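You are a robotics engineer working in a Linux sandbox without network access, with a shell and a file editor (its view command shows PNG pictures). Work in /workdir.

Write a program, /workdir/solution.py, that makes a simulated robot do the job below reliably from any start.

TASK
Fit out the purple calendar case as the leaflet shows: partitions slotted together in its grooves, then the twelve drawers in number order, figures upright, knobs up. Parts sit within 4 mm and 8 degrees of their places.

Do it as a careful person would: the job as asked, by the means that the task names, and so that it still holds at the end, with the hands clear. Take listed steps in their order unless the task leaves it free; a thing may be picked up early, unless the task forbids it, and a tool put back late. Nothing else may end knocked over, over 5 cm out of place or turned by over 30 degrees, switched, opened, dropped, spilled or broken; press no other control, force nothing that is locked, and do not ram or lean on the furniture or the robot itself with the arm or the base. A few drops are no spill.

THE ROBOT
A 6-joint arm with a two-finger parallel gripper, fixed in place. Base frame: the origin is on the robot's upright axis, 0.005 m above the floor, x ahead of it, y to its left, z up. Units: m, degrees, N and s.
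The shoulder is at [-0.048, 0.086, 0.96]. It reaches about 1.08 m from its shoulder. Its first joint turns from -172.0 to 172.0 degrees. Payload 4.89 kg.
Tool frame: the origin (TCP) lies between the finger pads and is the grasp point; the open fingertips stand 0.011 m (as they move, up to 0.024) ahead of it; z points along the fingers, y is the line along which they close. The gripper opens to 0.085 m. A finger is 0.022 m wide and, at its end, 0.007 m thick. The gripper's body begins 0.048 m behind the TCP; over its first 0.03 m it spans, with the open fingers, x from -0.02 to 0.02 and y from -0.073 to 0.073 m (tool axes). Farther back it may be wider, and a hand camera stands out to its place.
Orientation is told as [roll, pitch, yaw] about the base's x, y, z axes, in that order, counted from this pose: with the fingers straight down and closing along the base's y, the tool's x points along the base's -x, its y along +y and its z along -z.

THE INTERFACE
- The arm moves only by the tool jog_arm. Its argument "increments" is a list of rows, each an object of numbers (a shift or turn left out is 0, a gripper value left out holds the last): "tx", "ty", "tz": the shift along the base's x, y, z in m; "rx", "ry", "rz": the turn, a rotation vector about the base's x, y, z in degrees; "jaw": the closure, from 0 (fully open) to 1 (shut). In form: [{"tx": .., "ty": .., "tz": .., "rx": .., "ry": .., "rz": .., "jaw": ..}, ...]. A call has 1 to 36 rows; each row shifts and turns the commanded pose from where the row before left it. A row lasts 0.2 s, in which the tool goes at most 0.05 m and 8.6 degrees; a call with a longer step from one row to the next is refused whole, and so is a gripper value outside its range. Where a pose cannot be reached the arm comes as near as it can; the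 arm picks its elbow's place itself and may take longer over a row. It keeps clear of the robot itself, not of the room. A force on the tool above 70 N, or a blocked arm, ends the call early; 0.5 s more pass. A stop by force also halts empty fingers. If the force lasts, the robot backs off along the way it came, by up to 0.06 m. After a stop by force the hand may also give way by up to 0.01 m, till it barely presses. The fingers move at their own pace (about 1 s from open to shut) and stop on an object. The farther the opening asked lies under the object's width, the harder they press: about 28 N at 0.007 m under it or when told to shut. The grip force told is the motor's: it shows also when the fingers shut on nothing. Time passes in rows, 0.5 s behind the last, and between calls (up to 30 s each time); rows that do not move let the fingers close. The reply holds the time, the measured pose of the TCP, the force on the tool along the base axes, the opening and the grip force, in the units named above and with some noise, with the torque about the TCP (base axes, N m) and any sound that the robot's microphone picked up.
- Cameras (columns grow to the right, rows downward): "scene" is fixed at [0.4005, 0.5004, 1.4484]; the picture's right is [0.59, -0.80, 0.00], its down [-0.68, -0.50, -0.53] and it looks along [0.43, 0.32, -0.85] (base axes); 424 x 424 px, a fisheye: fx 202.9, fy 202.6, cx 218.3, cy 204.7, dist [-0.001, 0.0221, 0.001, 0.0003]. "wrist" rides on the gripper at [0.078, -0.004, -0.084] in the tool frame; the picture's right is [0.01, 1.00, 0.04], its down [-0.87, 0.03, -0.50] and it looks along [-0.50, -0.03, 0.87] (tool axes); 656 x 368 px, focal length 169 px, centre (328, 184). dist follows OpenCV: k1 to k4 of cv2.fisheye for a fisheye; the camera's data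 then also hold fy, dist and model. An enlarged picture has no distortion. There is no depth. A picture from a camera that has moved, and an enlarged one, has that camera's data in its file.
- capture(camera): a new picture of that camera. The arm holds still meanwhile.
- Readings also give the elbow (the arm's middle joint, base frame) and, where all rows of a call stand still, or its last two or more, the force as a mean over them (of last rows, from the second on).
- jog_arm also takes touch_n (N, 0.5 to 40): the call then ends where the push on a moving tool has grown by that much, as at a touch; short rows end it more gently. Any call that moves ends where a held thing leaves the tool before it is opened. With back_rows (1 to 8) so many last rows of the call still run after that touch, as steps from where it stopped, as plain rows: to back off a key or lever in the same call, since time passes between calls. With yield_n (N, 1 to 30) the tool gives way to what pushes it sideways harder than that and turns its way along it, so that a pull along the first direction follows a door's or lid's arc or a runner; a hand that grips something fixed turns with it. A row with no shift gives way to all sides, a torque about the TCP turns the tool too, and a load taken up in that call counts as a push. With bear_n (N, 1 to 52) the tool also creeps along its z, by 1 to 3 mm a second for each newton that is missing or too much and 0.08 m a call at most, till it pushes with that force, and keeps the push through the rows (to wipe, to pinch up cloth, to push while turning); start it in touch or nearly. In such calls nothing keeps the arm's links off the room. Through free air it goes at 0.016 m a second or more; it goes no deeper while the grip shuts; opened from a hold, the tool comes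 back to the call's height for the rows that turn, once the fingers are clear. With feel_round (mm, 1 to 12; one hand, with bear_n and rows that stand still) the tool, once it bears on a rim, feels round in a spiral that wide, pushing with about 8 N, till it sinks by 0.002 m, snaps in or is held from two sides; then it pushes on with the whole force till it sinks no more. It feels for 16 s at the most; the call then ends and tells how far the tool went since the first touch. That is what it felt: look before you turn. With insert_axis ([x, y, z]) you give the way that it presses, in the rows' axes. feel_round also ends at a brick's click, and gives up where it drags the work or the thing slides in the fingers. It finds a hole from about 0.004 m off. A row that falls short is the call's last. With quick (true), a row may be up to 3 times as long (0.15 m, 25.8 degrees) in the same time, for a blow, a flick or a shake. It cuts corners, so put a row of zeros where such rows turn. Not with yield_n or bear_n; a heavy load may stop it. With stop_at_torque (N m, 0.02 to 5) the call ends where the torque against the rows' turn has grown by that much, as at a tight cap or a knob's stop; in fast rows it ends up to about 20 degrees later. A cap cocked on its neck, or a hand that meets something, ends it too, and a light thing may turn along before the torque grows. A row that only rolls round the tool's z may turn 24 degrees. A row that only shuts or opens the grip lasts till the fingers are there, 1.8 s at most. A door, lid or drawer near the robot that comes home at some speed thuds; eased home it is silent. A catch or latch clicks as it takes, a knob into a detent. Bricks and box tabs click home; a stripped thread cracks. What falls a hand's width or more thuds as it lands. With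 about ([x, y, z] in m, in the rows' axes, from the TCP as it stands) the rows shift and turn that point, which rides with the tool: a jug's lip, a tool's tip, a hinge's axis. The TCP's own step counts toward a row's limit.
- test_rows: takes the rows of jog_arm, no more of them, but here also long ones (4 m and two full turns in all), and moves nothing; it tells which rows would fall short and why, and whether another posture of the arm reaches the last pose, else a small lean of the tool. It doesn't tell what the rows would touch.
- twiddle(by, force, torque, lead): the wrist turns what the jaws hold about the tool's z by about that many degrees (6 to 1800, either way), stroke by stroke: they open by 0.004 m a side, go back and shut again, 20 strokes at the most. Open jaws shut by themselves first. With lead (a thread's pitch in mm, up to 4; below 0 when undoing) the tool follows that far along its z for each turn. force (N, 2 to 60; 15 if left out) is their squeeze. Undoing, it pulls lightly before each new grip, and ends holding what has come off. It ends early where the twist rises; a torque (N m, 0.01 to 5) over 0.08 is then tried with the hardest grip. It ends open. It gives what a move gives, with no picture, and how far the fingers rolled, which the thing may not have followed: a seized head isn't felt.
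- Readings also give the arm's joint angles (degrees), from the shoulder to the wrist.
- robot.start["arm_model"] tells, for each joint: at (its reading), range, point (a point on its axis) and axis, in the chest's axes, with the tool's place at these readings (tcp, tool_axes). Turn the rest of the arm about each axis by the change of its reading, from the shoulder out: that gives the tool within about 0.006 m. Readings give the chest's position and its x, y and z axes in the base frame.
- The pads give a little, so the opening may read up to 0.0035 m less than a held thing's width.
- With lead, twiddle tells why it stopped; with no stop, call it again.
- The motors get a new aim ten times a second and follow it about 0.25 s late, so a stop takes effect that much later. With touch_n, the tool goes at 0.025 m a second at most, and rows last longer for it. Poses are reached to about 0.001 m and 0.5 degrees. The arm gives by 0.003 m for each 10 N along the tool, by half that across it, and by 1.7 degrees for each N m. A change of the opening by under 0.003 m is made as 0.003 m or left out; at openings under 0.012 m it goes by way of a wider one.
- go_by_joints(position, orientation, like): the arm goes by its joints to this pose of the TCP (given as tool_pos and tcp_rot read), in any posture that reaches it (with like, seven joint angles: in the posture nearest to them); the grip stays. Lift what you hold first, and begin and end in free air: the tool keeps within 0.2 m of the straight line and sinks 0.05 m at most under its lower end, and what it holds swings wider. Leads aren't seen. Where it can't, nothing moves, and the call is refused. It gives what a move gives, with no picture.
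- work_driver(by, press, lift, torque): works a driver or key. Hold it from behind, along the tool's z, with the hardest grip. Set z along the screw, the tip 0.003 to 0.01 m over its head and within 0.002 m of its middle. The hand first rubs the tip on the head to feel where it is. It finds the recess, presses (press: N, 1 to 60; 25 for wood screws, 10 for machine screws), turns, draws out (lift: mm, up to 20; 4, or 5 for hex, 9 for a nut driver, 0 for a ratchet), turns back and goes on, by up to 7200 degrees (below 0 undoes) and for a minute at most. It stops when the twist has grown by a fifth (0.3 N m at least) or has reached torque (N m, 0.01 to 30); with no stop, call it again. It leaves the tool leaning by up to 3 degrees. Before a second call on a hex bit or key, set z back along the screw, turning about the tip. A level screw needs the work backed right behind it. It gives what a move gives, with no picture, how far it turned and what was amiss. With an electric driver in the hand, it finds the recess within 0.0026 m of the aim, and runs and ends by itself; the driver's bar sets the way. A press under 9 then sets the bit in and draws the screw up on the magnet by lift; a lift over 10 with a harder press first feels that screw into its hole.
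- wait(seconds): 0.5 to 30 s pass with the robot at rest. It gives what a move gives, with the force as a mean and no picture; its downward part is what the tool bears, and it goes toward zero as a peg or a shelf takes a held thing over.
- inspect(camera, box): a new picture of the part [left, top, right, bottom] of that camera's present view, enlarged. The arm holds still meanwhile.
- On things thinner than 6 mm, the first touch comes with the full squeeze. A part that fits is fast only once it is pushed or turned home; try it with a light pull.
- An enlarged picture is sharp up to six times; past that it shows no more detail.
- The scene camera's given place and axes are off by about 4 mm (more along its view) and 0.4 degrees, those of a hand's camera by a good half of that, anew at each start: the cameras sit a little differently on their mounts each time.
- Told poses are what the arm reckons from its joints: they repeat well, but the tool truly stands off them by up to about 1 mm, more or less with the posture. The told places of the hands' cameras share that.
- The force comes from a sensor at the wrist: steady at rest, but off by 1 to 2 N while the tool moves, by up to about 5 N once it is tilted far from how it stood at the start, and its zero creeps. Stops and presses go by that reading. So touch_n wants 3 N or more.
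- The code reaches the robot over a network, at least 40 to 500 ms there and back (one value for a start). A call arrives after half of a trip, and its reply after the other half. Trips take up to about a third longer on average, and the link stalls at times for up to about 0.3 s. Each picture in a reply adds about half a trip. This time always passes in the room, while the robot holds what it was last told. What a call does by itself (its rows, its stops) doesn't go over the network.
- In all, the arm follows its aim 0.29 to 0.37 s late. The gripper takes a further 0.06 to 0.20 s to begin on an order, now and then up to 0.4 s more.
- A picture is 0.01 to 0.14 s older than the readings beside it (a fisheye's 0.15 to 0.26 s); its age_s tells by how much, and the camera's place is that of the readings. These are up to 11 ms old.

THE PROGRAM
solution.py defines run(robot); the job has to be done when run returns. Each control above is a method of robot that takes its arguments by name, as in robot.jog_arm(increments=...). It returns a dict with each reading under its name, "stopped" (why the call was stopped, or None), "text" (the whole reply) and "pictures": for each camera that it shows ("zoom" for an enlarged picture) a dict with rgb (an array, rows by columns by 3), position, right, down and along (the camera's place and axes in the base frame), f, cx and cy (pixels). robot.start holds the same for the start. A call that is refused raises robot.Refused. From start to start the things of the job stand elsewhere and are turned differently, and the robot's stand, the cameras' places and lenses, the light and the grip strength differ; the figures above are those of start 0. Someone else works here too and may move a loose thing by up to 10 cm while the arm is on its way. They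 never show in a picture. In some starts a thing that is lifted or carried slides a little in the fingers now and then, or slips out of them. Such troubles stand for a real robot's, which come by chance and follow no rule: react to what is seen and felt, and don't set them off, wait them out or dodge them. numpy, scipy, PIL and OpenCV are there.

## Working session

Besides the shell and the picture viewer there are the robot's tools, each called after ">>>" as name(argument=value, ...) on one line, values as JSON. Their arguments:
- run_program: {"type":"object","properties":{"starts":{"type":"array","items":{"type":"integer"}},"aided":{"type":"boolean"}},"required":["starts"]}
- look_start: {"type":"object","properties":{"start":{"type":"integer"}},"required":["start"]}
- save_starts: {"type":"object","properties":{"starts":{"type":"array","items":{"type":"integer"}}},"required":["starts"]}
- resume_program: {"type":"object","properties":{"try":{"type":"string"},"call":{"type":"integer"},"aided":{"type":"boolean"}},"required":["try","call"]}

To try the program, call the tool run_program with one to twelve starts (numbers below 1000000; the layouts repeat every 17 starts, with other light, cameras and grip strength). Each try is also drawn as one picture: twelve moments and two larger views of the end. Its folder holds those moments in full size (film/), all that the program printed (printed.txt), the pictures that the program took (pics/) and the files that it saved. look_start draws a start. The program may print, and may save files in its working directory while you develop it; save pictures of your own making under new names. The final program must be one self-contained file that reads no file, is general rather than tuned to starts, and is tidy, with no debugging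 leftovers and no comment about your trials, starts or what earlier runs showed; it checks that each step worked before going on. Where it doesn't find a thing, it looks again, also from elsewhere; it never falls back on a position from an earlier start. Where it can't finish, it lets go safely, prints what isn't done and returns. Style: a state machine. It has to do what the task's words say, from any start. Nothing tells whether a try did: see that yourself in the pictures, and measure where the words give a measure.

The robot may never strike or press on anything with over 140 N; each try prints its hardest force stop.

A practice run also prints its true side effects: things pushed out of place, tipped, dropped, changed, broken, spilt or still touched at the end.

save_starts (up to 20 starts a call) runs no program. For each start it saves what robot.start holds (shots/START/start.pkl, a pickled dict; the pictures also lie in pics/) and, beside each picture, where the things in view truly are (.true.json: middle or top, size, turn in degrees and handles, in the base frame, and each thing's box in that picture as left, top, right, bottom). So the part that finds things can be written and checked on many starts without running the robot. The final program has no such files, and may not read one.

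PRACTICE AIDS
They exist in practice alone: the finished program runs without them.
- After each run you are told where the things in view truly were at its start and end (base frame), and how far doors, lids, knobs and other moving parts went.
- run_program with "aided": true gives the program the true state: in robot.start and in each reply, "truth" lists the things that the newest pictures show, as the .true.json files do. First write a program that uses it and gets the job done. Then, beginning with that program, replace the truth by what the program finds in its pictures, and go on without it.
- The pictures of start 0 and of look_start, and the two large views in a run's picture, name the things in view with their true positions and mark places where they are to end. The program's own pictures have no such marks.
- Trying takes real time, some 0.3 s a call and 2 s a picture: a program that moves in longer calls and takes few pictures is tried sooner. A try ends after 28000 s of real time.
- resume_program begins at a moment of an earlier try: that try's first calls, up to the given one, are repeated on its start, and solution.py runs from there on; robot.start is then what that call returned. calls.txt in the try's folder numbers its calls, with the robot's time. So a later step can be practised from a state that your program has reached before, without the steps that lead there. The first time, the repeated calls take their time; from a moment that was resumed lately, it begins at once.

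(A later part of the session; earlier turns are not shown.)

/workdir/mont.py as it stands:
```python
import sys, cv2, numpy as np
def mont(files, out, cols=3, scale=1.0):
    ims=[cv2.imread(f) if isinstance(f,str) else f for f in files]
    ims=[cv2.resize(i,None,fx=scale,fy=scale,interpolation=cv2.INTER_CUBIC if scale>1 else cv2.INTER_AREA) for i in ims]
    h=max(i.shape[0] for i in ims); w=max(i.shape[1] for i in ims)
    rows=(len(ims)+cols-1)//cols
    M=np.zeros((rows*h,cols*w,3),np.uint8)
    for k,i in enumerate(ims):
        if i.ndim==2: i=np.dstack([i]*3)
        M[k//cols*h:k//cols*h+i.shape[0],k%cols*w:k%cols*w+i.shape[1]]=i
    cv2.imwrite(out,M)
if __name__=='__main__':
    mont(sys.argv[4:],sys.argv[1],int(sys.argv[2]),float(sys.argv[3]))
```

View /workdir/runs/024_start4011/film.png

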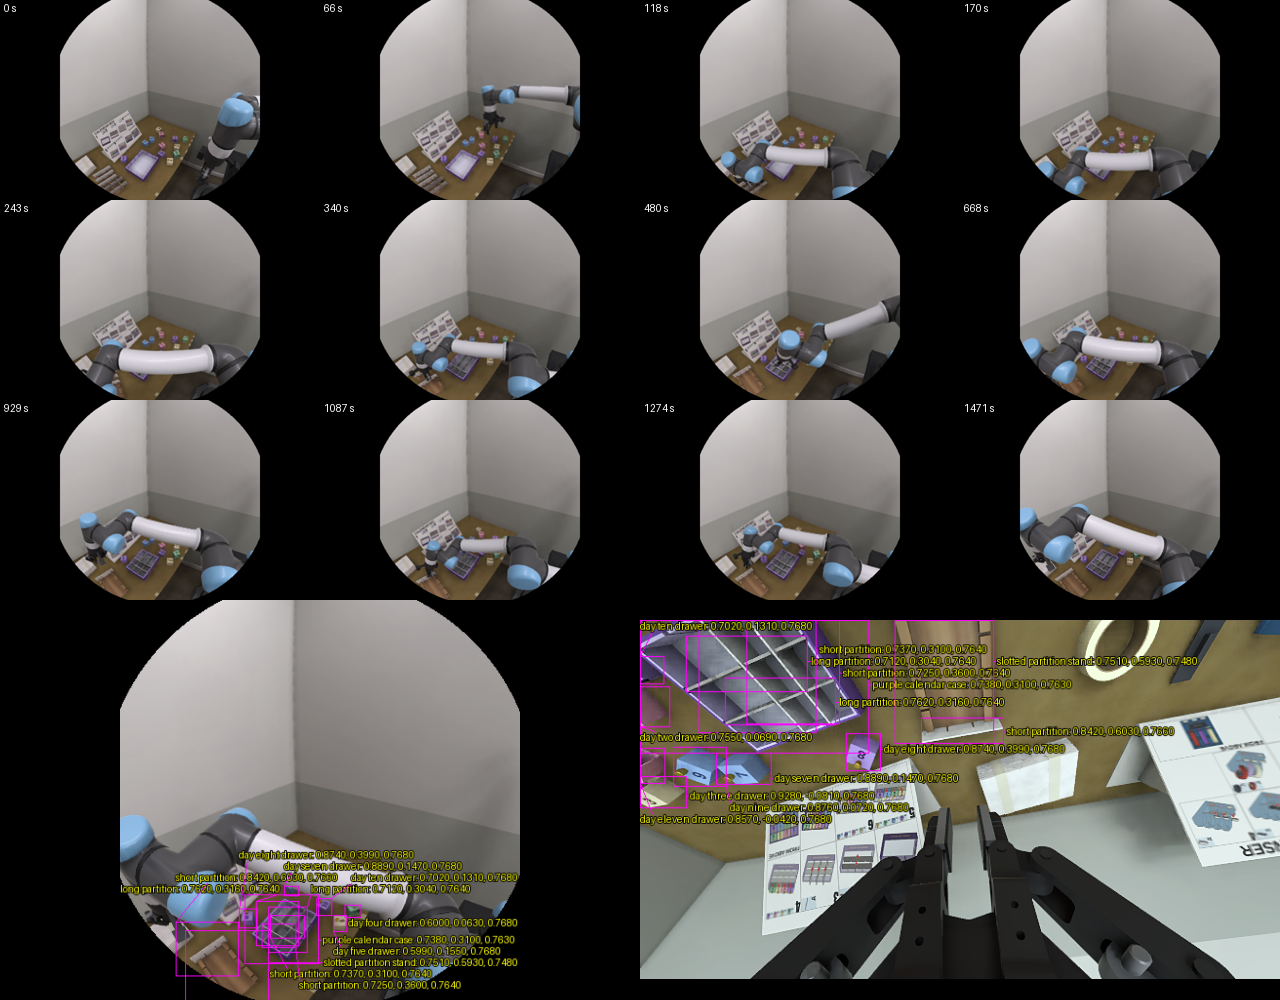

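```bash
cd /workdir; cat src/80_job.py
```

```text
# ---------------------------------------------------------------- the state machine

State = Enum("State", "FIND_CASE MEASURE_CASE FIND_FRONT SURVEY CHOOSE SEARCH APPROACH TAKE DRAW DRAG SET_DOWN "
                      "REGRIP CARRY INSERT CHECK INSPECT RECOVER GIVE_UP WITHDRAW END")

# Where the camera is pointed to look over the work top: so far ahead, and so far left of a line.
SURVEY = [(0.62, 0), (0.62, -0.24), (0.88, -0.24), (0.62, -0.48), (0.88, -0.48), (0.88, 0), (0.85, 0.28), (0.6, 0.28)]

# Where the camera stands to see one place from all sides, and the hand's yaw there.
ALL_SIDES = [((-0.06, 0.03, 0.26), 0), ((-0.03, -0.13, 0.23), 70), ((0.04, 0, 0.27), 0), ((-0.03, 0.13, 0.23), -70),
             ((-0.15, 0, 0.22), 0)]


class Job:
    """Each state is a method that returns the next one, or raises Trouble."""

    def __init__(self, robot):
        self.robot = robot
        self.arm = Arm(robot)
        self.eye = Eye(robot, self.arm)
        self.steps = Counter()      # by part
        self.setbacks = Counter()   # by part, and by part and state
        self.failed = None          # the state in which the last trouble came
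        self.sighting = None        # roughly where the case is
        self.table = None
        self.part = None            # the part being worked on
        self.purpose = None         # the state that it is taken for
        self.doubted = None         # the pose at which it last wasn't seen from the hand
        self.plan = None
        self.hold = None            # its pose in the tool frame, while it is held
        self.motion = None          # how the stand is to be drawn by it
        self.drawn = np.eye(4)      # how the stand has been drawn so far

    def run(self):
        state = State.FIND_CASE
        while state is not State.END:
            self.steps[self.part] += 1
            if self.steps[self.part] > 120 and state is not State.WITHDRAW:
                state = State.GIVE_UP
            try:
                state = getattr(self, state.name.lower())()
            except (Trouble, self.robot.Refused) as trouble:
                print(f"{state.name}: {trouble}")
                state = self.after_trouble(state)
        left = [part.name for part in self.table.parts if not part.done] if self.table else ["the whole job"]
        print("Not done: " + ", ".join(left) if left else "The case is fitted out.")

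    def after_trouble(self, state):
        if state in (State.GIVE_UP, State.WITHDRAW):
            return State(state.value + 1)
        self.failed = state
        self.setbacks.update([self.part, (self.part, state)])
        patience = 3 if state is State.SEARCH else 10
        return State.RECOVER if self.setbacks[self.part, state] < patience else State.GIVE_UP

    # ------------------------------------------------------------ looking

    def elsewhere(self, state, by, again=0):
        """A level shift that differs after each setback in this state."""
        again += self.setbacks[self.part, state]
        return turn("z", 130 * again)[:, 0] * by * min(again, 1)

    def look_at(self, point, radius, offset, yaw=0.0):
        """The elbow stands out to the right, so the camera goes no farther that way than parts were seen."""
        place = point + offset
        place[1] = max(place[1], min(0.0, self.table.known_ground[:, 1].min() + 0.04) if self.table else 0.0)
        self.travel(self.eye.facing(point, place, yaw))
        return self.eye.look(point + radius * np.array([turn("z", a)[0] for a in range(0, 360, 30)]))

    def look_round(self, start):
        """Pictures of the whole work top."""
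        for x, y in SURVEY:
            point = start + (x, y, 0)
            yield self.look_at(point, 0.2, ((0.55 - point[0]) / 3, 0, 0.34))

    def look_at_wall(self, case):
        """A picture of the wall that is the front of a case at this pose."""
        out, yaw = -case[:3, 1], np.clip(wrap(heading(case) + 90), -80, 80)
        offset = 0.17 * out + 0.24 * UP + self.elsewhere(State.FIND_FRONT, 0.05)
        return self.look_at(case[:3, 3] + 0.04 * out, 0.14, offset, yaw)

    def look_at_partitions(self, pose):
        centre = np.r_[pose[:2, 3], self.table.z + 0.03]
        across = turn("z", heading(pose))[:, 1]
        across *= np.sign(across @ self.arm.inward(centre))
        views = [self.look_at(centre, 0.19, across * aside + UP * height)
                 for aside, height in ((-0.06, 0.3), (0.05, 0.3), (0.16, 0.26))]
        return self.table.note_partitions(views, centre)

    def follow_case(self):
        """Brings the case's pose up to date from where the hand is. Returns whether it was still there."""
        table, view = self.table, self.eye.look(self.table.rim)
        if self.hold is not None:
            view.hide(apply(view.tool @ self.hold, self.part.corners))
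        fit, _ = fit_case(view, table.case, table.unit, 0.003)
        if fit.quality > 0.7:
            table.case = fit.pose
        return fit.quality > 0.7

    def find_case_again(self):
        table = self.table
        for offset in ((-0.03, 0, 0.36), (-0.1, 0.08, 0.34), (-0.1, -0.08, 0.34)):
            fit, _ = sight_case(self.look_at(table.case[:3, 3], 0.25, offset), table.case[:3, 3], 0.28, [table.unit])
            if fit.quality > 0.5:
                yaw = heading(table.case) + wrap(heading(fit.pose) - heading(table.case), 180)
                table.case = flat(*fit.pose[:3, 3], yaw)
                self.follow_case()
                return
        raise Trouble("the case isn't where it was")

    def follow_hold(self):
        """Brings the part's pose in the hand up to date."""
        view = self.eye.look(apply(self.arm.pose @ self.hold, self.part.corners))
        fit = self.part.refit_held(view, view.tool @ inverse(self.plan.grip.tool))
        if fit.quality > 0.6:
            self.hold = inverse(view.tool) @ fit.pose

    # ------------------------------------------------------------ moving and holding

    def travel(self, goal):
        """Goes up, across and down, so that the hand and what it holds pass over the case and the parts."""
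        start, z = self.arm.aim, goal[2, 3]
        if self.table:
            points = hand_points(round(self.arm.gap, 2))
            if self.hold is not None:
                points = np.vstack([points, apply(self.hold, self.part.corners)])
            lowest = min((points @ T[2, :3]).min() for T in [start] + self.arm.way(start, goal))
            z = self.table.overhead(self.part if self.hold is not None else None) - lowest
        self.arm.move(*(at_height(T, max(z, T[2, 3])) for T in (start, goal)), goal)

    def line_up(self, with_case):
        """Brings the part over its target and looks at both, the hand askew so that their edges aren't mixed up."""
        arm, table, part = self.arm, self.table, self.part
        place = inverse(self.plan.case) @ self.plan.target
        height = max(0.04, table.overhead(part) - apply(self.plan.target, part.corners)[:, 2].min())
        arm.move(raised(arm.aim, 0.02), step=0.012)
        for _ in range(5):
            tool = raised(self.plan.target, height) @ inverse(self.hold)
            self.travel(tool @ flat(0, 0, 0, np.copysign(20, -arm.posture(tool).last) * self.plan.grip.firm))
            self.make_sure_of_hold()
            if with_case:
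                if not self.follow_case():
                    self.find_case_again()
                self.plan = self.plan._replace(target=table.case @ place, case=table.case)
            if self.plan.grip.firm:
                self.follow_hold()
            if distance(arm.pose, raised(self.plan.target, height) @ inverse(self.hold)) < 0.004:
                return
        raise Trouble(f"{part.name} doesn't come in line with its place")

    def holding(self):
        return abs(self.arm.gap - self.plan.grip.width) < min(0.004, 0.6 * self.plan.grip.width)

    def make_sure_of_hold(self):
        if not self.holding():
            raise Trouble(f"{self.part.name} isn't between the fingers")

    def note_grip(self, tool):
        """Takes in where on the part the fingers have shut."""
        self.hold = inverse(tool)
        self.plan = self.plan._replace(grip=self.plan.grip._replace(tool=tool))
        self.make_sure_of_hold()

    def let_go(self):
        self.part.put(self.arm.pose @ self.hold)
        self.hold = None
        self.arm.set_gap(max(self.plan.grip.gap - 0.004, self.arm.gap + 0.004))
        self.arm.move(backed_off(self.arm.aim), raised(backed_off(self.arm.aim), 0.03), step=0.02)

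    def put_back(self):
        origin = self.part.pose @ inverse(self.hold)
        self.travel(raised(frame(origin[:3, 3], self.arm.aim[:3, :3]) if self.plan.grip.scoop else origin, 0.06))
        self.arm.probe(raised(self.arm.aim, -0.062))
        self.let_go()

    def press(self, point, force):
        """Presses on a point in the case with shut fingers. Returns how far above it they were stopped."""
        tool = tips_at(point, hand_axes(yaw_and_tilt(self.arm.aim[:3, :3])[0]))
        self.travel(raised(tool, DEPTH * self.table.unit + 0.012))
        if self.arm.gap > 0.002:
            self.arm.set_gap(0)
        if not self.arm.probe(raised(tool, 0.005), force):
            self.arm.probe(raised(tool, -0.007), force, step=0.002)
        return self.arm.pose[2, 3] - tool[2, 3]

    def plans(self):
        """What to take the part for, and how: the best first."""
        table, part = self.table, self.part
        if self.motion is not None:
            yield State.DRAW, table.plan(part, part.pose, [self.motion @ part.pose], part.grips, table.in_stand())
        if not is_upright(part.pose) and sum(distance(miss, frame(part.near)) < 0.04 for miss in table.misses) > 1:
            yield State.DRAG, table.plan_drag(part)
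        yield State.CARRY, table.plan_seating(part, part.pose)
        yield State.SET_DOWN, table.plan_rest(part, part.pose, part.grips_at(table, part.pose))
        yield State.DRAG, table.plan_push(part) or table.plan_drag(part)
        raise Trouble(f"the hand can't get at {part.name}")

    # ------------------------------------------------------------ states

    def find_case(self):
        z = self.robot.start["chest position"][2] - 0.17
        for view in self.look_round(self.elsewhere(State.FIND_CASE, 0.07) + (0, 0.25, z)):
            fit, _ = sight_case(view, view.middle(z), 0.38, UNITS)
            if fit.quality > 0.3:
                self.sighting = fit.pose[:3, 3] + self.elsewhere(State.MEASURE_CASE, 0.015)
                return State.MEASURE_CASE
        raise Trouble("the case isn't in view")

    def measure_case(self):
        """Finds the case's height and size from two sides, then all of it and the camera's seat more closely."""
        views = [self.look_at(self.sighting, 0.17, (-0.02, aside, 0.3)) for aside in (-0.05, 0.05)]
        (left, unit), (right, other) = (sight_case(view, self.sighting, 0.2, UNITS) for view in views)
        if min(left.quality, right.quality) < 0.7 or abs(other / unit - 1) > 0.02:
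            raise Trouble("the case's rim isn't clear")
        first, baseline = views[0].pose[:3, 3], views[1].pose[:3, 3] - views[0].pose[:3, 3]
        stretch = baseline @ baseline / ((baseline + left.pose[:3, 3] - right.pose[:3, 3]) @ baseline)
        case, unit = flat(*(first + (left.pose[:3, 3] - first) * stretch), heading(left.pose)), unit * stretch
        case = min(case, case @ flat(0, 0, 0, 180), key=lambda T: T[:3, 1] @ self.arm.inward(T[:3, 3]))

        views.append(self.look_at_wall(case))
        views += [self.look_at(case[:3, 3], 0.13, turn("z", yaw) @ (-back_off, 0, height), yaw)
                  for yaw, back_off, height in ((80, 0.07, 0.2), (0, 0.1, 0.19), (0, 0.0, 0.18), (-80, 0.07, 0.2))]
        fit, unit, correction = measure_case(views, case, unit)
        if fit.quality < 0.85:
            raise Trouble("the pictures of the case don't agree")
        self.eye.correction = correction
        self.table = Table(self.arm, fit.pose, unit)
        return State.FIND_FRONT

    def find_front(self):
        """Of the case's two long walls, the front bears the label and the back is blank."""
        table = self.table
        for side, other in permutations((table.case, table.case @ flat(0, 0, 0, 180))):
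            labelled = has_label(self.look_at_wall(side), side, table.unit)
            if labelled is not None:
                table.case = side if labelled else other
                return State.SURVEY
        raise Trouble("the case's label isn't in view")

    def survey(self):
        table, views, sightings = self.table, [], []
        for view in self.look_round(self.elsewhere(State.SURVEY, 0.07) + table.case[:3, 3] * (0, 1, 1)):
            views.append(view)
            sightings += table.upright_drawers(view)
            table.note_drawers(sightings)
        poses = [pose for pose, _ in table.loose_partitions(views, table.case[:3, 3], 0.7)]
        for _ in range(2):
            if poses and any(part.pose is None for part in table.partitions):
                middle = np.mean([pose[:3, 3] for pose in poses if distance(pose, poses[0]) < 0.22], axis=0)
                poses = self.look_at_partitions(frame(middle, poses[0][:3, :3]))
        for part in table.parts:
            part.learn_tint(views)
        missing = [part.name for part in table.parts if part.pose is None]
        if missing and self.setbacks[self.part, State.SURVEY] < 2:
            raise Trouble("not found: " + ", ".join(missing))
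        return State.CHOOSE

    def choose(self):
        """The next part of the leaflet; the stand is drawn nearer if need be, and put back by its last partition."""
        table = self.table
        part = next((part for part in table.parts if not part.done), None)
        self.part, self.motion = part, None
        if part is None:
            return State.INSPECT
        if part.pose is None:
            return State.SEARCH
        if table.height_in_seat(part) is not None and self.setbacks[part, State.CHECK] < 2:
            return State.CHECK
        if table.in_stand() == [part] and np.abs(apply(self.drawn, part.near) - part.near).max() > 0.005:
            self.motion = inverse(self.drawn)
        elif part in table.in_stand() and not table.is_handy(part, part.pose, AWKWARD):
            self.part, self.motion = table.plan_draw(part)
        return State.APPROACH

    def search(self):
        """Looks for the part where it was last, where it was first, then all over the work top."""
        table, part = self.table, self.part
        self.find_case_again()
        if part in table.in_stand():
            self.look_at_partitions(part.pose)
            return State.CHOOSE
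        part.pose = None
        places = [place[:2] for place in (part.near, part.home) if place is not None]
        for visit, place in enumerate(2 * places + list(np.add(SURVEY, (0, table.case[1, 3])))):
            centre = np.r_[place, table.z + 0.03] + self.elsewhere(State.SEARCH, 0.04, visit)
            views = [self.look_at(centre, 0.14 + part.size[0] / 4, offset, yaw) for offset, yaw in ALL_SIDES]
            table.note_part(part, views, centre)
            if part.pose is not None:
                return State.CHOOSE
        raise Trouble(f"{part.name} isn't in view")

    def approach(self):
        """Brings the open fingers over the part, and looks whether it is still there."""
        part = self.part
        for _ in range(3):
            self.purpose, self.plan = next((purpose, plan) for purpose, plan in self.plans() if plan)
            self.travel(raised(backed_off(way_of(self.plan.grip, part.pose)[0]), part.standoff))
            self.arm.set_gap(self.plan.grip.gap)
            fit = part.refit(self.eye.look(apply(part.pose, part.corners)), part.pose)
            before = part.pose
            if fit.quality > (0.7 if is_upright(before) else 0.4):
                part.put(fit.pose)
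            elif not self.plan.grip.scoop and (self.doubted is None or distance(self.doubted, before) > 0.003):
                self.doubted = before
                raise Trouble(f"{part.name} isn't where it was")
            in_reach = self.arm.reaches(*way_of(self.plan.grip, part.pose), spare=0.003)
            if in_reach and distance(before, part.pose) < 0.005:
                return State.DRAG if self.purpose is State.DRAG else State.TAKE
        raise Trouble(f"{part.name} doesn't keep its place")

    def take(self):
        arm, grip = self.arm, self.plan.grip
        way = way_of(grip, self.part.pose)
        ready = backed_off(way[0])
        self.table.misses.append(way[0])
        arm.move(ready)
        arm.settle(ready)
        if arm.probe(arm.aim @ inverse(ready) @ way[0], force=5) and distance(arm.pose, way[0]) > 0.004:
            arm.move(ready, step=0.01)
            raise Trouble(f"the fingers met something at {self.part.name}")
        if grip.feel:
            arm.probe(backed_off(arm.aim, -grip.feel), step=0.001)
        if grip.scoop:
            arm.move(*way[1:], step=0.003)
        arm.set_gap(0)
        # The fingers set the part square between them; the rest of the hand's error stays in the hold.
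        error = inverse(arm.pose) @ way[-1]
        self.note_grip(grip.tool @ nudge(-np.r_[error[:3, 3], spin_of(error[:3, :3])] * (1, 0, 1, 0, 1, 0)))
        self.table.misses.pop()
        return self.purpose

    def draw(self):
        table, before = self.table, self.arm.pose
        stopped = self.arm.probe(self.motion @ self.arm.aim, force=10, step=0.004)
        motion = self.arm.pose @ inverse(before) if stopped else self.motion
        self.drawn = motion @ self.drawn
        table.stand = [(motion @ pose, box) for pose, box in table.stand]
        self.let_go()
        self.look_at_partitions(self.part.pose)
        if stopped:
            raise Trouble("the stand met something")
        return State.CHOOSE

    def drag(self):
        """Shifts the part with shut fingers, pushing at its edge or bearing on it."""
        arm, part, grip = self.arm, self.part, self.plan.grip
        start, shift = part.pose @ grip.tool, frame(self.plan.target[:3, 3] - part.pose[:3, 3])
        arm.move(backed_off(start))
        touched = arm.probe(start) or arm.probe(raised(start, -grip.feel), step=0.002)
        if touched and grip.feel:
            arm.follow([shift @ arm.aim], 0.0015, bear_n=4)
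        elif touched or grip.feel or arm.probe(shift @ arm.aim, force=6, step=0.003):
            self.table.misses.append(start)
        arm.move(raised(arm.aim, 0.04), step=0.01)
        part.put(self.plan.target)
        return State.SEARCH

    def set_down(self):
        """Puts the part on a rest from which it can be taken in a better way."""
        arm, on_rim = self.arm, isinstance(self.part, Partition)
        self.line_up(on_rim)
        tool = self.plan.target @ inverse(self.hold)
        arm.move(at_height(tool, arm.aim[2, 3]))
        arm.probe(raised(tool, -0.001), step=0.003)
        self.make_sure_of_hold()
        if distance(arm.pose, tool) > 0.022:
            self.table.misses.append(self.plan.target @ self.plan.grip.tool)
            raise Trouble(f"{self.part.name} met something")
        if on_rim and is_upright(self.plan.target):
            return State.REGRIP
        self.part.lain.append(self.plan.target)
        self.let_go()
        return State.SEARCH

    def regrip(self):
        """Lets a partition settle on the rim between loose fingers, takes it anew and sees where it ends."""
        arm, table, part, rest = self.arm, self.table, self.part, self.plan.target
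        part.put(rest)
        plan = table.plan(part, rest, table.seats(part), [part.overlooking_grip(self.plan.grip, self.eye)])
        if plan is None:
            self.let_go()
            return State.SEARCH
        arm.set_gap(part.size[1] + 0.005)
        arm.move(rest @ plan.grip.tool, step=0.005)
        arm.set_gap(0)
        self.purpose, self.plan = State.CARRY, plan
        self.note_grip(plan.grip.tool)
        lifted = raised(arm.aim, 0.025)
        arm.move(lifted, frame(lifted[:3, 0] * (0.035, 0.035, 0)) @ lifted, step=0.012)
        slide = part.slide_seen(self.eye, arm.pose @ self.hold)
        self.note_grip(frame((-slide, 0, 0)) @ plan.grip.tool)
        if abs(slide) > 0.004:
            self.purpose, self.plan = State.SET_DOWN, self.plan._replace(target=rest)
        return self.purpose

    def carry(self):
        self.line_up(True)
        return State.INSERT

    def insert(self):
        arm, depth = self.arm, self.part.size[2]
        aside = self.elsewhere(State.INSERT, 0.0008) * (self.setbacks[self.part, State.INSERT] > 1)
        home = self.plan.target @ frame(aside) @ inverse(self.hold)
        mouth = raised(home, depth + 0.004)
        arm.move(at_height(home, arm.aim[2, 3]))
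        if not arm.probe(mouth):
            arm.settle(mouth)
            arm.probe(raised(arm.aim, -depth - 0.005))
        for force in (6, 10):
            if self.holding() and 0.003 < arm.pose[2, 3] - home[2, 3] < depth - 0.002:
                arm.probe(at_height(arm.aim, home[2, 3]), force, step=0.003)
        self.make_sure_of_hold()
        if arm.pose[2, 3] - home[2, 3] > self.part.shortfall:
            raise Trouble(f"{self.part.name} caught on an edge")
        self.let_go()
        return State.CHECK

    def check(self):
        """A partition is pressed home and felt to be flush; a drawer is seen in its cell, and pressed if in doubt."""
        table, part = self.table, self.part
        doubt = self.setbacks[part] or (table.height_in_seat(part) or 1) > 0.002
        if not self.follow_case():
            self.find_case_again()
        seat = table.seats(part)[0]
        part.put(seat)
        if isinstance(part, Drawer):
            view = self.look_at(seat[:3, 3], 0.05, self.elsewhere(State.CHECK, 0.04) + 0.19 * UP)
            if not part.shows_figure(view, seat):
                raise Trouble(f"{part.name} isn't seen in its cell")
        if isinstance(part, Partition) or doubt:
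            for force in (5, 15):
                proud = np.array([self.press(point, force) for point in apply(seat, part.pressing_points)])
                if proud.max() < 0.001:
                    break
            if np.abs(proud).max() > 0.003:
                raise Trouble(f"{part.name} doesn't sit home")
        part.done = True
        return State.CHOOSE

    def inspect(self):
        table = self.table
        self.find_case_again()
        halves = apply(table.case, np.outer((-1, 1), (PITCH * table.unit, 0, 0)))
        views = [self.look_at(half, 0.1, self.elsewhere(State.INSPECT, 0.03) + 0.3 * UP) for half in halves]
        for drawer in table.drawers:
            drawer.done = any(drawer.shows_figure(view, table.seats(drawer)[0]) for view in views)
        if not all(drawer.done for drawer in table.drawers):
            raise Trouble("not every drawer is seen in its cell")
        return State.WITHDRAW

    def recover(self):
        """Goes on with a part that is still held, levelling a partition that has caught; else looks for it."""
        arm, part = self.arm, self.part
        if self.failed in (State.FIND_CASE, State.MEASURE_CASE, State.FIND_FRONT):
            return State.FIND_CASE
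        if part is None:
            return State.SURVEY if self.failed is State.SURVEY else State.CHOOSE
        if self.hold is None:
            return State.SEARCH
        if self.failed is State.TAKE or self.purpose is State.DRAW:
            self.let_go()
        elif self.holding() and self.failed is State.INSERT and isinstance(part, Drawer):
            if self.setbacks[part, State.INSERT] % 2:
                return State.CARRY
            self.table.misses.append(self.plan.target @ self.plan.grip.tool)
            self.put_back()
        elif self.holding():
            if self.failed in (State.SET_DOWN, State.INSERT):
                grip = self.plan.grip._replace(scoop=())
                rest = self.table.plan_rest(part, raised(arm.pose @ self.hold, 0.02), [grip])
                self.purpose, self.plan = (State.SET_DOWN, rest) if rest else (self.purpose, self.plan)
            return self.purpose
        elif arm.gap > 0.001:
            self.put_back()
        else:
            here = apply(arm.pose @ self.hold, part.centre)
            part.near = here + np.clip((part.near - here) / 2, -0.035, 0.035)
            part.pose, self.hold = None, None
            arm.move(raised(arm.aim, 0.05))
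        return State.SEARCH

    def give_up(self):
        if self.hold is not None and self.arm.gap > 0.001:
            self.put_back()
        return State.WITHDRAW

    def withdraw(self):
        if self.hold is not None:
            self.let_go()
        self.arm.move(raised(self.arm.aim, 0.1))
        return State.END


def run(robot):
    Job(robot).run()
```

```bash
cd /workdir && ls runs/024_start4011/ runs/024_start4011/pics | head -30; ls runs/024_start4011/pics | wc -l; wc -l runs/024_start4011/calls.txt; head -5 runs/024_start4011/calls.txt | cut -c1-300; cat dev/pv.py
```

```text
runs/024_start4011/:
calls.txt
film
film.png
pics
printed.txt
solution.py

runs/024_start4011/pics:
000_scene.json
000_scene.png
000_wrist.json
000_wrist.png
002_zoom.json
002_zoom.png
005_zoom.json
005_zoom.png
007_zoom.json
007_zoom.png
010_zoom.json
010_zoom.png
012_zoom.json
012_zoom.png
015_zoom.json
015_zoom.png
017_zoom.json
017_zoom.png
020_zoom.json
020_zoom.png
023_zoom.json
404
709 runs/024_start4011/calls.txt
1 3.3 s jog_arm
2 3.3 s inspect
3 16.4 s jog_arm
4 16.4 s inspect
5 18.7 s jog_arm
import sys,glob,os,cv2; sys.path.insert(0,'/workdir/dev')
from mont import mont
d=glob.glob('/workdir/runs/'+sys.argv[1].replace('_','*'))[0]; lo,hi=int(sys.argv[2]),int(sys.argv[3])
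ims=[]
for f in sorted(glob.glob(d+'/pics/*_zoom.png'),key=lambda f:int(os.path.basename(f).split('_')[0]))[lo:hi]:
    im=cv2.imread(f); cv2.putText(im,os.path.basename(f),(4,16),0,0.55,(0,255,255),1); ims.append(im)
mont(ims,'/tmp/m.png',4 if len(ims)>6 else 3 if len(ims)>4 else 2,0.6 if len(ims)>6 else 0.8 if len(ims)>4 else 1)
```

```bash
cd /workdir && cat src/60_parts.py
```

```text
# ---------------------------------------------------------------- the parts

# A way to take a part, in the part's frame: the tool's pose once it holds the part, the opening to come
# with, the width that the fingers should then find, how unsafe it is, whether the part can be seated by
# it, the poses that the open fingers go through if they have to lift an edge before they shut, and how
# much farther they go to feel for what the part lies on.
Grip = namedtuple("Grip", "tool gap width cost firm scoop feel", defaults=(False, (), 0.0))


def tips_at(point, axes, gap=0.0):
    return frame(point, axes) @ frame((0, 0, -tip_length(gap)))


def way_of(grip, pose):
    """The poses that the open fingers go through to take a part at this pose."""
    return pose @ np.array(grip.scoop or [grip.tool])


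def backed_off(tool, by=0.025):
    return tool @ frame((0, 0, -by))


def is_upright(pose):
    return lean(pose) < 0.5


def turned_about(point, axes):
    return frame(point, axes) @ frame(-np.asarray(point))


def tint(colours):
    shade = np.log(colours + 5)
    return shade - shade.mean(-1, keepdims=True)


class Part:
    """A part's frame lies in the middle of its top. Its seats are given in the case's frame.

    Each kind tells from how high it is looked at before it is taken (standoff), how much room it wants on a
    rest (elbow_room), from what lean it may go straight to its seat (greatest_lean), and how far short of
    that seat the hand may stop without the part having caught (shortfall)."""

    def __init__(self, name, size, outline, seats, unit):
        self.name, self.seats, self.unit = name, seats, unit
        self.size = np.array([*size, DEPTH]) * unit
        self.centre = -UP * self.size / 2
        self.outline = scaled(outline, unit)
        self.boxes = [box_corners(-self.size / 2, self.size / 2) + self.centre]
        self.skin, self.normals = box_skin(self.size / 2)
        self.pose = None        # None while it is lost
        self.home = None        # where it was first seen
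        self.near = None        # where to look for it
        self.lain = []          # the rests on which it has been laid
        self.tint = None
        self.done = False

    @property
    def corners(self):
        return np.vstack(self.boxes)

    def put(self, pose):
        self.pose, self.near = self.at_rest(pose), apply(pose, self.centre)
        self.home = self.near if self.home is None else self.home

    def tints(self, views, pose):
        """The tints on the faces that the part would turn to the camera at this pose."""
        found = []
        for view in views:
            colours, shown = view.colours(apply(pose, self.skin))
            found.append(tint(colours[shown & ((view.seen_from(pose, self.skin) * self.normals).sum(1) > 0.25)]))
        return np.vstack(found)

    def grips_at(self, table, pose):
        return self.grips

    def learn_tint(self, views):
        tints = [] if self.pose is None else self.tints(views, self.pose)
        self.tint = np.median(tints, axis=0) if len(tints) else None

    def recognise(self, views, guess):
        """Fits the part's box, turns it the way that its marks show, and tells how like the part it looks."""
        outline = box_outline(self.size / 2, np.int32(self.size / 0.004 + 1))
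        fit = fit_pose(views, outline, guess, [0.004] * 3 + [4] * 3, [0.003, 0.002, 0.001])
        tints = self.tints(views, fit.pose)
        if fit.quality < 0.6 or len(tints) < 50:
            return Fit(fit.pose, 0.0)
        alike = np.abs(tints - (np.median(tints, axis=0) if self.tint is None else self.tint)).max(1) < 0.1
        poses = [fit.pose @ turned_about(self.centre, axes) for axes in self.symmetries]
        pose = max(poses, key=lambda T: self.marks(views, T) + 0.05 * T[2, 2])
        quality = fit.quality * contrast(views, outline, fit.pose) * alike.mean() + self.marks(views, pose) / 3
        return Fit(fit_pose(views, self.outline, pose, [0.002] * 3 + [2] * 3, [0.002, 0.001]).pose, quality)


class Partition(Part):
    standoff = 0.045
    elbow_room = -0.001
    greatest_lean = 1
    shortfall = 0.009
    symmetries = np.eye(3), turn("x", 180)

    def __init__(self, length, offset, unit):
        seat = flat(0, offset * unit, 0, 0) if length == LONG else flat(offset * unit, 0, 0, 90)
        super().__init__("a long partition" if length == LONG else "a short partition", (length, BOARD),
                         partition_outline(length), [seat, seat @ flat(0, 0, 0, 180)], unit)
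        self.length = length
        self.pressing_points = np.outer((-1, 1), ((length - PITCH) / 2 * unit, 0, 0))
        self.grips = [*self.face_grips(), *self.scooping_grips(), *self.edge_grips()]

    def face_grips(self):
        """By its faces, from the top edge; best near the middle, beside the slot."""
        for yaw, tilt in product((0, 180), range(-25, 41, 5)):
            axes = hand_axes(yaw, (0, tilt))
            best = 0.015 * np.sign(axes[0, 0]) * (self.length == LONG)
            for x, depth in product(either_way(self.size[0] / 2 - 0.01, 0.015), (0.018, 0.01)):
                firm = depth > 0.015 and abs(x - best) < (0.001 if self.length == LONG else 0.035)
                if firm or tilt % 20 == 0:
                    cost = max(0, -0.2 * tilt) + 400 * abs(x - best) + 25 * (depth < 0.015)
                    yield Grip(tips_at((x, 0, -depth), axes), 0.022 if firm else 0.016, self.size[1], cost, firm)

    def scooping_grips(self):
        """The same for a board that leans or lies: one finger goes under the top edge and raises it."""
        gap = 0.028
        for x, yaw, tilt, side, rise in product(either_way(0.03, 0.015), (0, 180), (-20, 0, 20), (-1, 1), (20, 33, 45)):
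            tool, scoop = tips_at((x, 0, -0.018), hand_axes(yaw, (0, tilt))), []
            for roll, short in (-6, 0.005), (rise / 3, 0.003), (rise - 12, -0.001):
                top = turned_about(2 * self.centre, turn("x", side * roll))[:3, 3]
                beneath = frame((0, side * (self.size[1] - gap) / 2, short))
                scoop.append(frame(top, turn("x", side * rise)) @ beneath @ tool)
            yield Grip(tool, gap, self.size[1], 15 + (rise / 16) ** 4 + 400 * abs(x) + abs(tilt) / 2, False, scoop)

    def edge_grips(self):
        """Across its height, for a board that lies."""
        places = either_way(self.size[0] / 2 - 0.02, 0.012)
        for x, yaw, side, tilt in product(places, (0, 180), (-90, 90), (-20, 0, 20)):
            tips = x, 0, 0.011 * np.sin(np.radians(abs(tilt))) - 0.001
            tool = frame(self.centre, turn("x", side)) @ tips_at(tips, hand_axes(yaw, (0, tilt)), self.size[2])
            yield Grip(tool, self.size[2] + 0.011, self.size[2], 300 * abs(x) + abs(tilt), feel=0.0045)

    def lies_well(self, table, pose, margin=0.0):
        """Whether it lies with room under its top edge, and is borne at its foot even if it is pushed that way."""
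        room = list(product(either_way(0.014, 0.002), (-0.005, 0.005), 0.004 + either_way(0.014, 0.002)))
        along, beside, foot = either_way(self.size[0] / 2 - 0.004 - margin, 0.002), 0.012 + margin, -self.size[2]
        rows = [(along[side * along > beside], foot - past) for side in (-1, 1) for past in (0, 0.015 + 2 * margin)]
        rows.append((along[np.abs(along) < 0.03], foot / 2 + 0.002))
        beneath = (apply(pose, np.outer(x, (1, 0, 0)) + z * UP) - 0.004 * UP for x, z in rows)
        borne = all(table.touching(points, self, 0).any() for points in beneath)
        return borne and table.clearance(apply(pose, room), [self]) > margin

    def grips_at(self, table, pose):
        can_scoop = lean(pose) < 75 or self.lies_well(table, pose)
        return [grip for grip in self.grips if can_scoop or not grip.scoop]

    def rests(self, table):
        """Places on the case's rim to take it anew from: standing across a corner, else lying with its top free."""
        upright, lying = [], []
        for signs, yaw, back in product(box_corners((-1, -1), (1, 1)), (30, 45, 60), (0, 180)):
            middle = (CASE_HALF - CASE_WALL - PITCH * turn("z", yaw)[:2, 0]) * signs * self.unit
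            upright.append(table.case @ flat(*middle, self.size[2], back - yaw * signs.prod()))
        ground = np.array(list(product(either_way(1, 0.025), repeat=2))) * CASE_HALF * self.unit
        for yaw, aside in product(range(0, 360, 15), either_way(0.06, 0.01)):
            x, y = (ground @ turn("z", yaw)[:2, :2]).T
            for out in [y[np.abs(x - aside) < 0.018].max() + 0.0135] + [0.03, 0.06] * int(yaw % 90 == aside == 0):
                pose = table.case @ flat(0, 0, self.size[1] / 2, yaw) @ frame((aside, out, 0), turn("x", -90))
                if self.lies_well(table, pose, 0.002):
                    lying += [pose, pose @ flat(0, 0, 0, 180)]
        return upright, lying

    def marks(self, views, pose):
        """How well its slots show."""
        top, faces = (-4 if self.length == LONG else 20 - DEPTH), ((0, 1, 0), (0, -1, 0))
        sides = [edge((x + side, 0, top), (x + side, 0, top - 16), 8, faces)
                 for x in slots_of(self.length) for side in (-0.6 * BOARD, 0.6 * BOARD)]
        return contrast(views, scaled(np.vstack(sides), self.unit), pose)

    def at_rest(self, pose):
        """A board that only leans a little in its slot is taken as upright over its foot; one nearly flat, as flat."""
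        if abs(pose[2, 1]) > 0.998 and abs(pose[2, 0]) < 0.02:
            return turned_about(apply(pose, self.centre), spin(swing(pose[:3, 1], UP * pose[2, 1]))) @ pose
        if lean(pose) > 8 or abs(pose[2, 0]) > 0.025:
            return pose
        return flat(*apply(pose, 1.4 * self.centre)[:2], pose[2, 3], heading(pose))

    def refit(self, view, pose):
        """Seen edge on, the top shows the board's place along and across it, and its heading."""
        if not is_upright(pose):
            return fit_pose([view], self.outline, pose, [0.0003] * 3 + [0.2] * 3, [0.002, 0.001])
        top = self.outline[self.outline[:, 2] == 0]
        pose = best_pose([view], top, pose, 2.0, y=either_way(0.008, 0.0004), rz=either_way(4, 0.4))
        ends = top[top[:, 3] == 0]
        slid = best_pose([view], ends, pose, 2.0, x=either_way(0.006, 0.0003))
        if contrast([view], ends, slid, 2.0) > 0.4:
            pose = slid
        return fit_pose([view], top, pose, [0.002, 0.001, 0.0003, 0.01, 0.01, 1], [0.001, 0.0005])

    def refit_held(self, view, pose):
        top = self.outline[self.outline[:, 2] == 0]
        top[:, 6:9] = 0
        return fit_pose([view], top, pose, [1e-6, 0.001, 1e-6, 0.001, 0.001, 1], [0.001, 0.0005])

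    def overlooking_grip(self, like, eye):
        """A firm grip, the same way round as this one, with which the board ends just past the camera."""
        side = np.sign(like.tool[0, 0])
        x = side * (self.size[0] / 2 - eye.mount[0, 3] - 0.004)
        return Grip(tips_at((x, 0, -0.018), hand_axes(90 + 90 * side)), 0.022, self.size[1], 0, True)

    def slide_seen(self, eye, pose):
        """How far along its length the held board is off this pose, by where its top's colour ends for good."""
        side = np.sign(pose[:3, 0] @ eye.arm.pose[:3, 0])
        beyond = np.arange(-0.04, 0.025, 0.0001)
        line = apply(pose, np.outer(side * (self.size[0] / 2 + beyond), (1, 0, 0)))
        colours, shown = eye.look(line).colours(line)
        shade = np.pad(cv2.GaussianBlur(np.log(colours[shown] + 12), (1, 7), 0), ((50, 50), (0, 0)), "edge")
        change = np.min([np.linalg.norm(np.roll(shade, -after, 0) - np.roll(shade, before, 0), axis=1)[50:-50]
                         for before, after in ((6, 6), (6, 50), (50, 6))], axis=0)
        if change.max() < 0.1:
            return side * beyond[shown][-1]
        first = np.argmax(change > max(0.1, change.max() / 4))
        return side * beyond[shown][first + change[first:first + 14].argmax()]


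class Drawer(Part):
    standoff = 0.02
    elbow_room = 0.008
    greatest_lean = 70
    shortfall = 0.03
    symmetries = Rotation.create_group("O").as_matrix()

    def __init__(self, number, unit):
        row, column = divmod(number - 1, 4)
        seat = frame(np.array([column - 1.5, 1 - row, 0]) * PITCH * unit)
        super().__init__(f"drawer {number}", (DRAWER, DRAWER), drawer_outline(), [seat], unit)
        self.number = number
        self.knob = np.array([0, KNOB_AT, 0.6 * KNOB_HEIGHT]) * unit
        self.pressing_points = np.array([[0, KNOB_AT, KNOB_HEIGHT]]) * unit
        self.boxes.append(box_corners((-KNOB_RADIUS, KNOB_AT - KNOB_RADIUS, 0),
                                      (KNOB_RADIUS, KNOB_AT + KNOB_RADIUS, KNOB_HEIGHT)) * unit)
        self.grips = [*self.knob_grips(), *self.body_grips()]

    def knob_grips(self):
        """By its knob, from any side."""
        tilts = -90, -75, -60, -50, -40, -30, -20, -10, 0, 15, 30, 40, 50, 75, 90
        for yaw, tilt in product(range(0, 360, 15), tilts):
            tool = tips_at((0, self.knob[1], 0.002 + 0.011 * np.sin(np.radians(abs(tilt)))), hand_axes(yaw, (0, tilt)))
            if box_distance(apply(tool, hand_points(0.034)), np.eye(4), self.boxes[0]) > 0:
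                yield Grip(tool, 0.034, 2 * KNOB_RADIUS * self.unit, abs(tilt) / 10, -30 <= tilt <= 15)

    def body_grips(self):
        """Across its body, clear of the knob."""
        for axis, around, yaw in product(range(3), range(0, 360, 15), (0, 180)):
            closing = np.eye(3)[axis]
            axes = spin(closing * around) @ spin(swing(np.eye(3)[1], closing)) @ hand_axes(yaw)
            tool = tips_at(self.centre - 0.007 * axes[:, 2], axes, self.size[axis])
            if axis != 2 or axes[1, 2] > 0.4:
                yield Grip(tool, self.size[axis] + 0.016, self.size[axis], (30, 50, 40)[axis])

    def rests(self, table):
        """Places to take it anew from, where drawers have stood: upright, else on a side."""
        places = [flat(*drawer.home[:2], table.z, yaw) for drawer in table.drawers if drawer.home is not None
                  for yaw in range(0, 360, 30)]
        lying = [place @ frame(UP * self.size[0] / 2, turn("zx", (roll, 90))) @ frame(-self.centre)
                 for place in places[::2] for roll in range(0, 360, 90)]
        return [raised(place, self.size[2]) for place in places], lying

    def marks(self, views, pose):
        """How well its knob and its figure show; below zero where they are missed."""
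        gold = [0.0]
        for view in views:
            sight = self.knob + np.outer(np.arange(0, 0.06, 0.002), view.seen_from(pose, self.knob))
            colours, shown = view.colours(apply(pose, self.knob + box_corners([-0.002] * 3, [0.002] * 3)))
            if shown.all() and box_distance(sight, np.eye(4), self.boxes[0]) > 0.001:
                gold.append(np.clip(np.median(-1.5 * tint(colours)[:, 2]) - 0.6, -0.2, 0.4))
        if max(gold) == 0:
            return sum(gold) / len(views)
        number, likeness = max((read_figure(view, pose, self.unit) for view in views), key=lambda read: read[1])
        return max(gold) + np.mean(gold) + (likeness > 0.65) * (0.5 if number == self.number else 0.0)

    def shows_figure(self, view, pose):
        number, likeness = read_figure(view, pose, self.unit)
        return number == self.number and likeness > 0.55

    def at_rest(self, pose):
        return pose if lean(pose) > 2 else flat(*pose[:3, 3], heading(pose))

    def refit(self, view, pose):
        if not is_upright(pose):
            return fit_pose([view], self.outline, pose, [0.001] * 3 + [0.5] * 3, [0.002, 0.001, 0.0005])
        shifts = either_way(0.008, 0.001)
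        pose = best_pose([view], self.outline, pose, 3.0, x=shifts, y=shifts, rz=either_way(6, 2))
        return fit_pose([view], self.outline, pose, [0.005, 0.005, 0.002, 0.01, 0.01, 3], [0.002, 0.002, 0.001, 0.0005])

    def refit_held(self, view, pose):
        """Its knob can only slide along the pads, tip between them and spin."""
        knob = flat(*self.knob, heading(inverse(pose) @ view.tool))
        outline = moved(inverse(knob), self.outline)
        guesses = [best_pose([view], outline, pose @ knob, 1.5, x=either_way(0.003, 0.0005), z=[z],
                             ry=either_way(10, 1), rz=either_way(3, 1.5)) for z in np.arange(0, -0.01, -0.0015)]
        fit = max((fit_pose([view], outline, guess, [0.002, 0.0003, 0.001, 0.5, 2, 2], [0.0008, 0.0005])
                   for guess in [pose @ knob, *guesses]), key=lambda f: f.quality - 15 * distance(f.pose, pose @ knob))
        return Fit(fit.pose @ inverse(knob), fit.quality)
```

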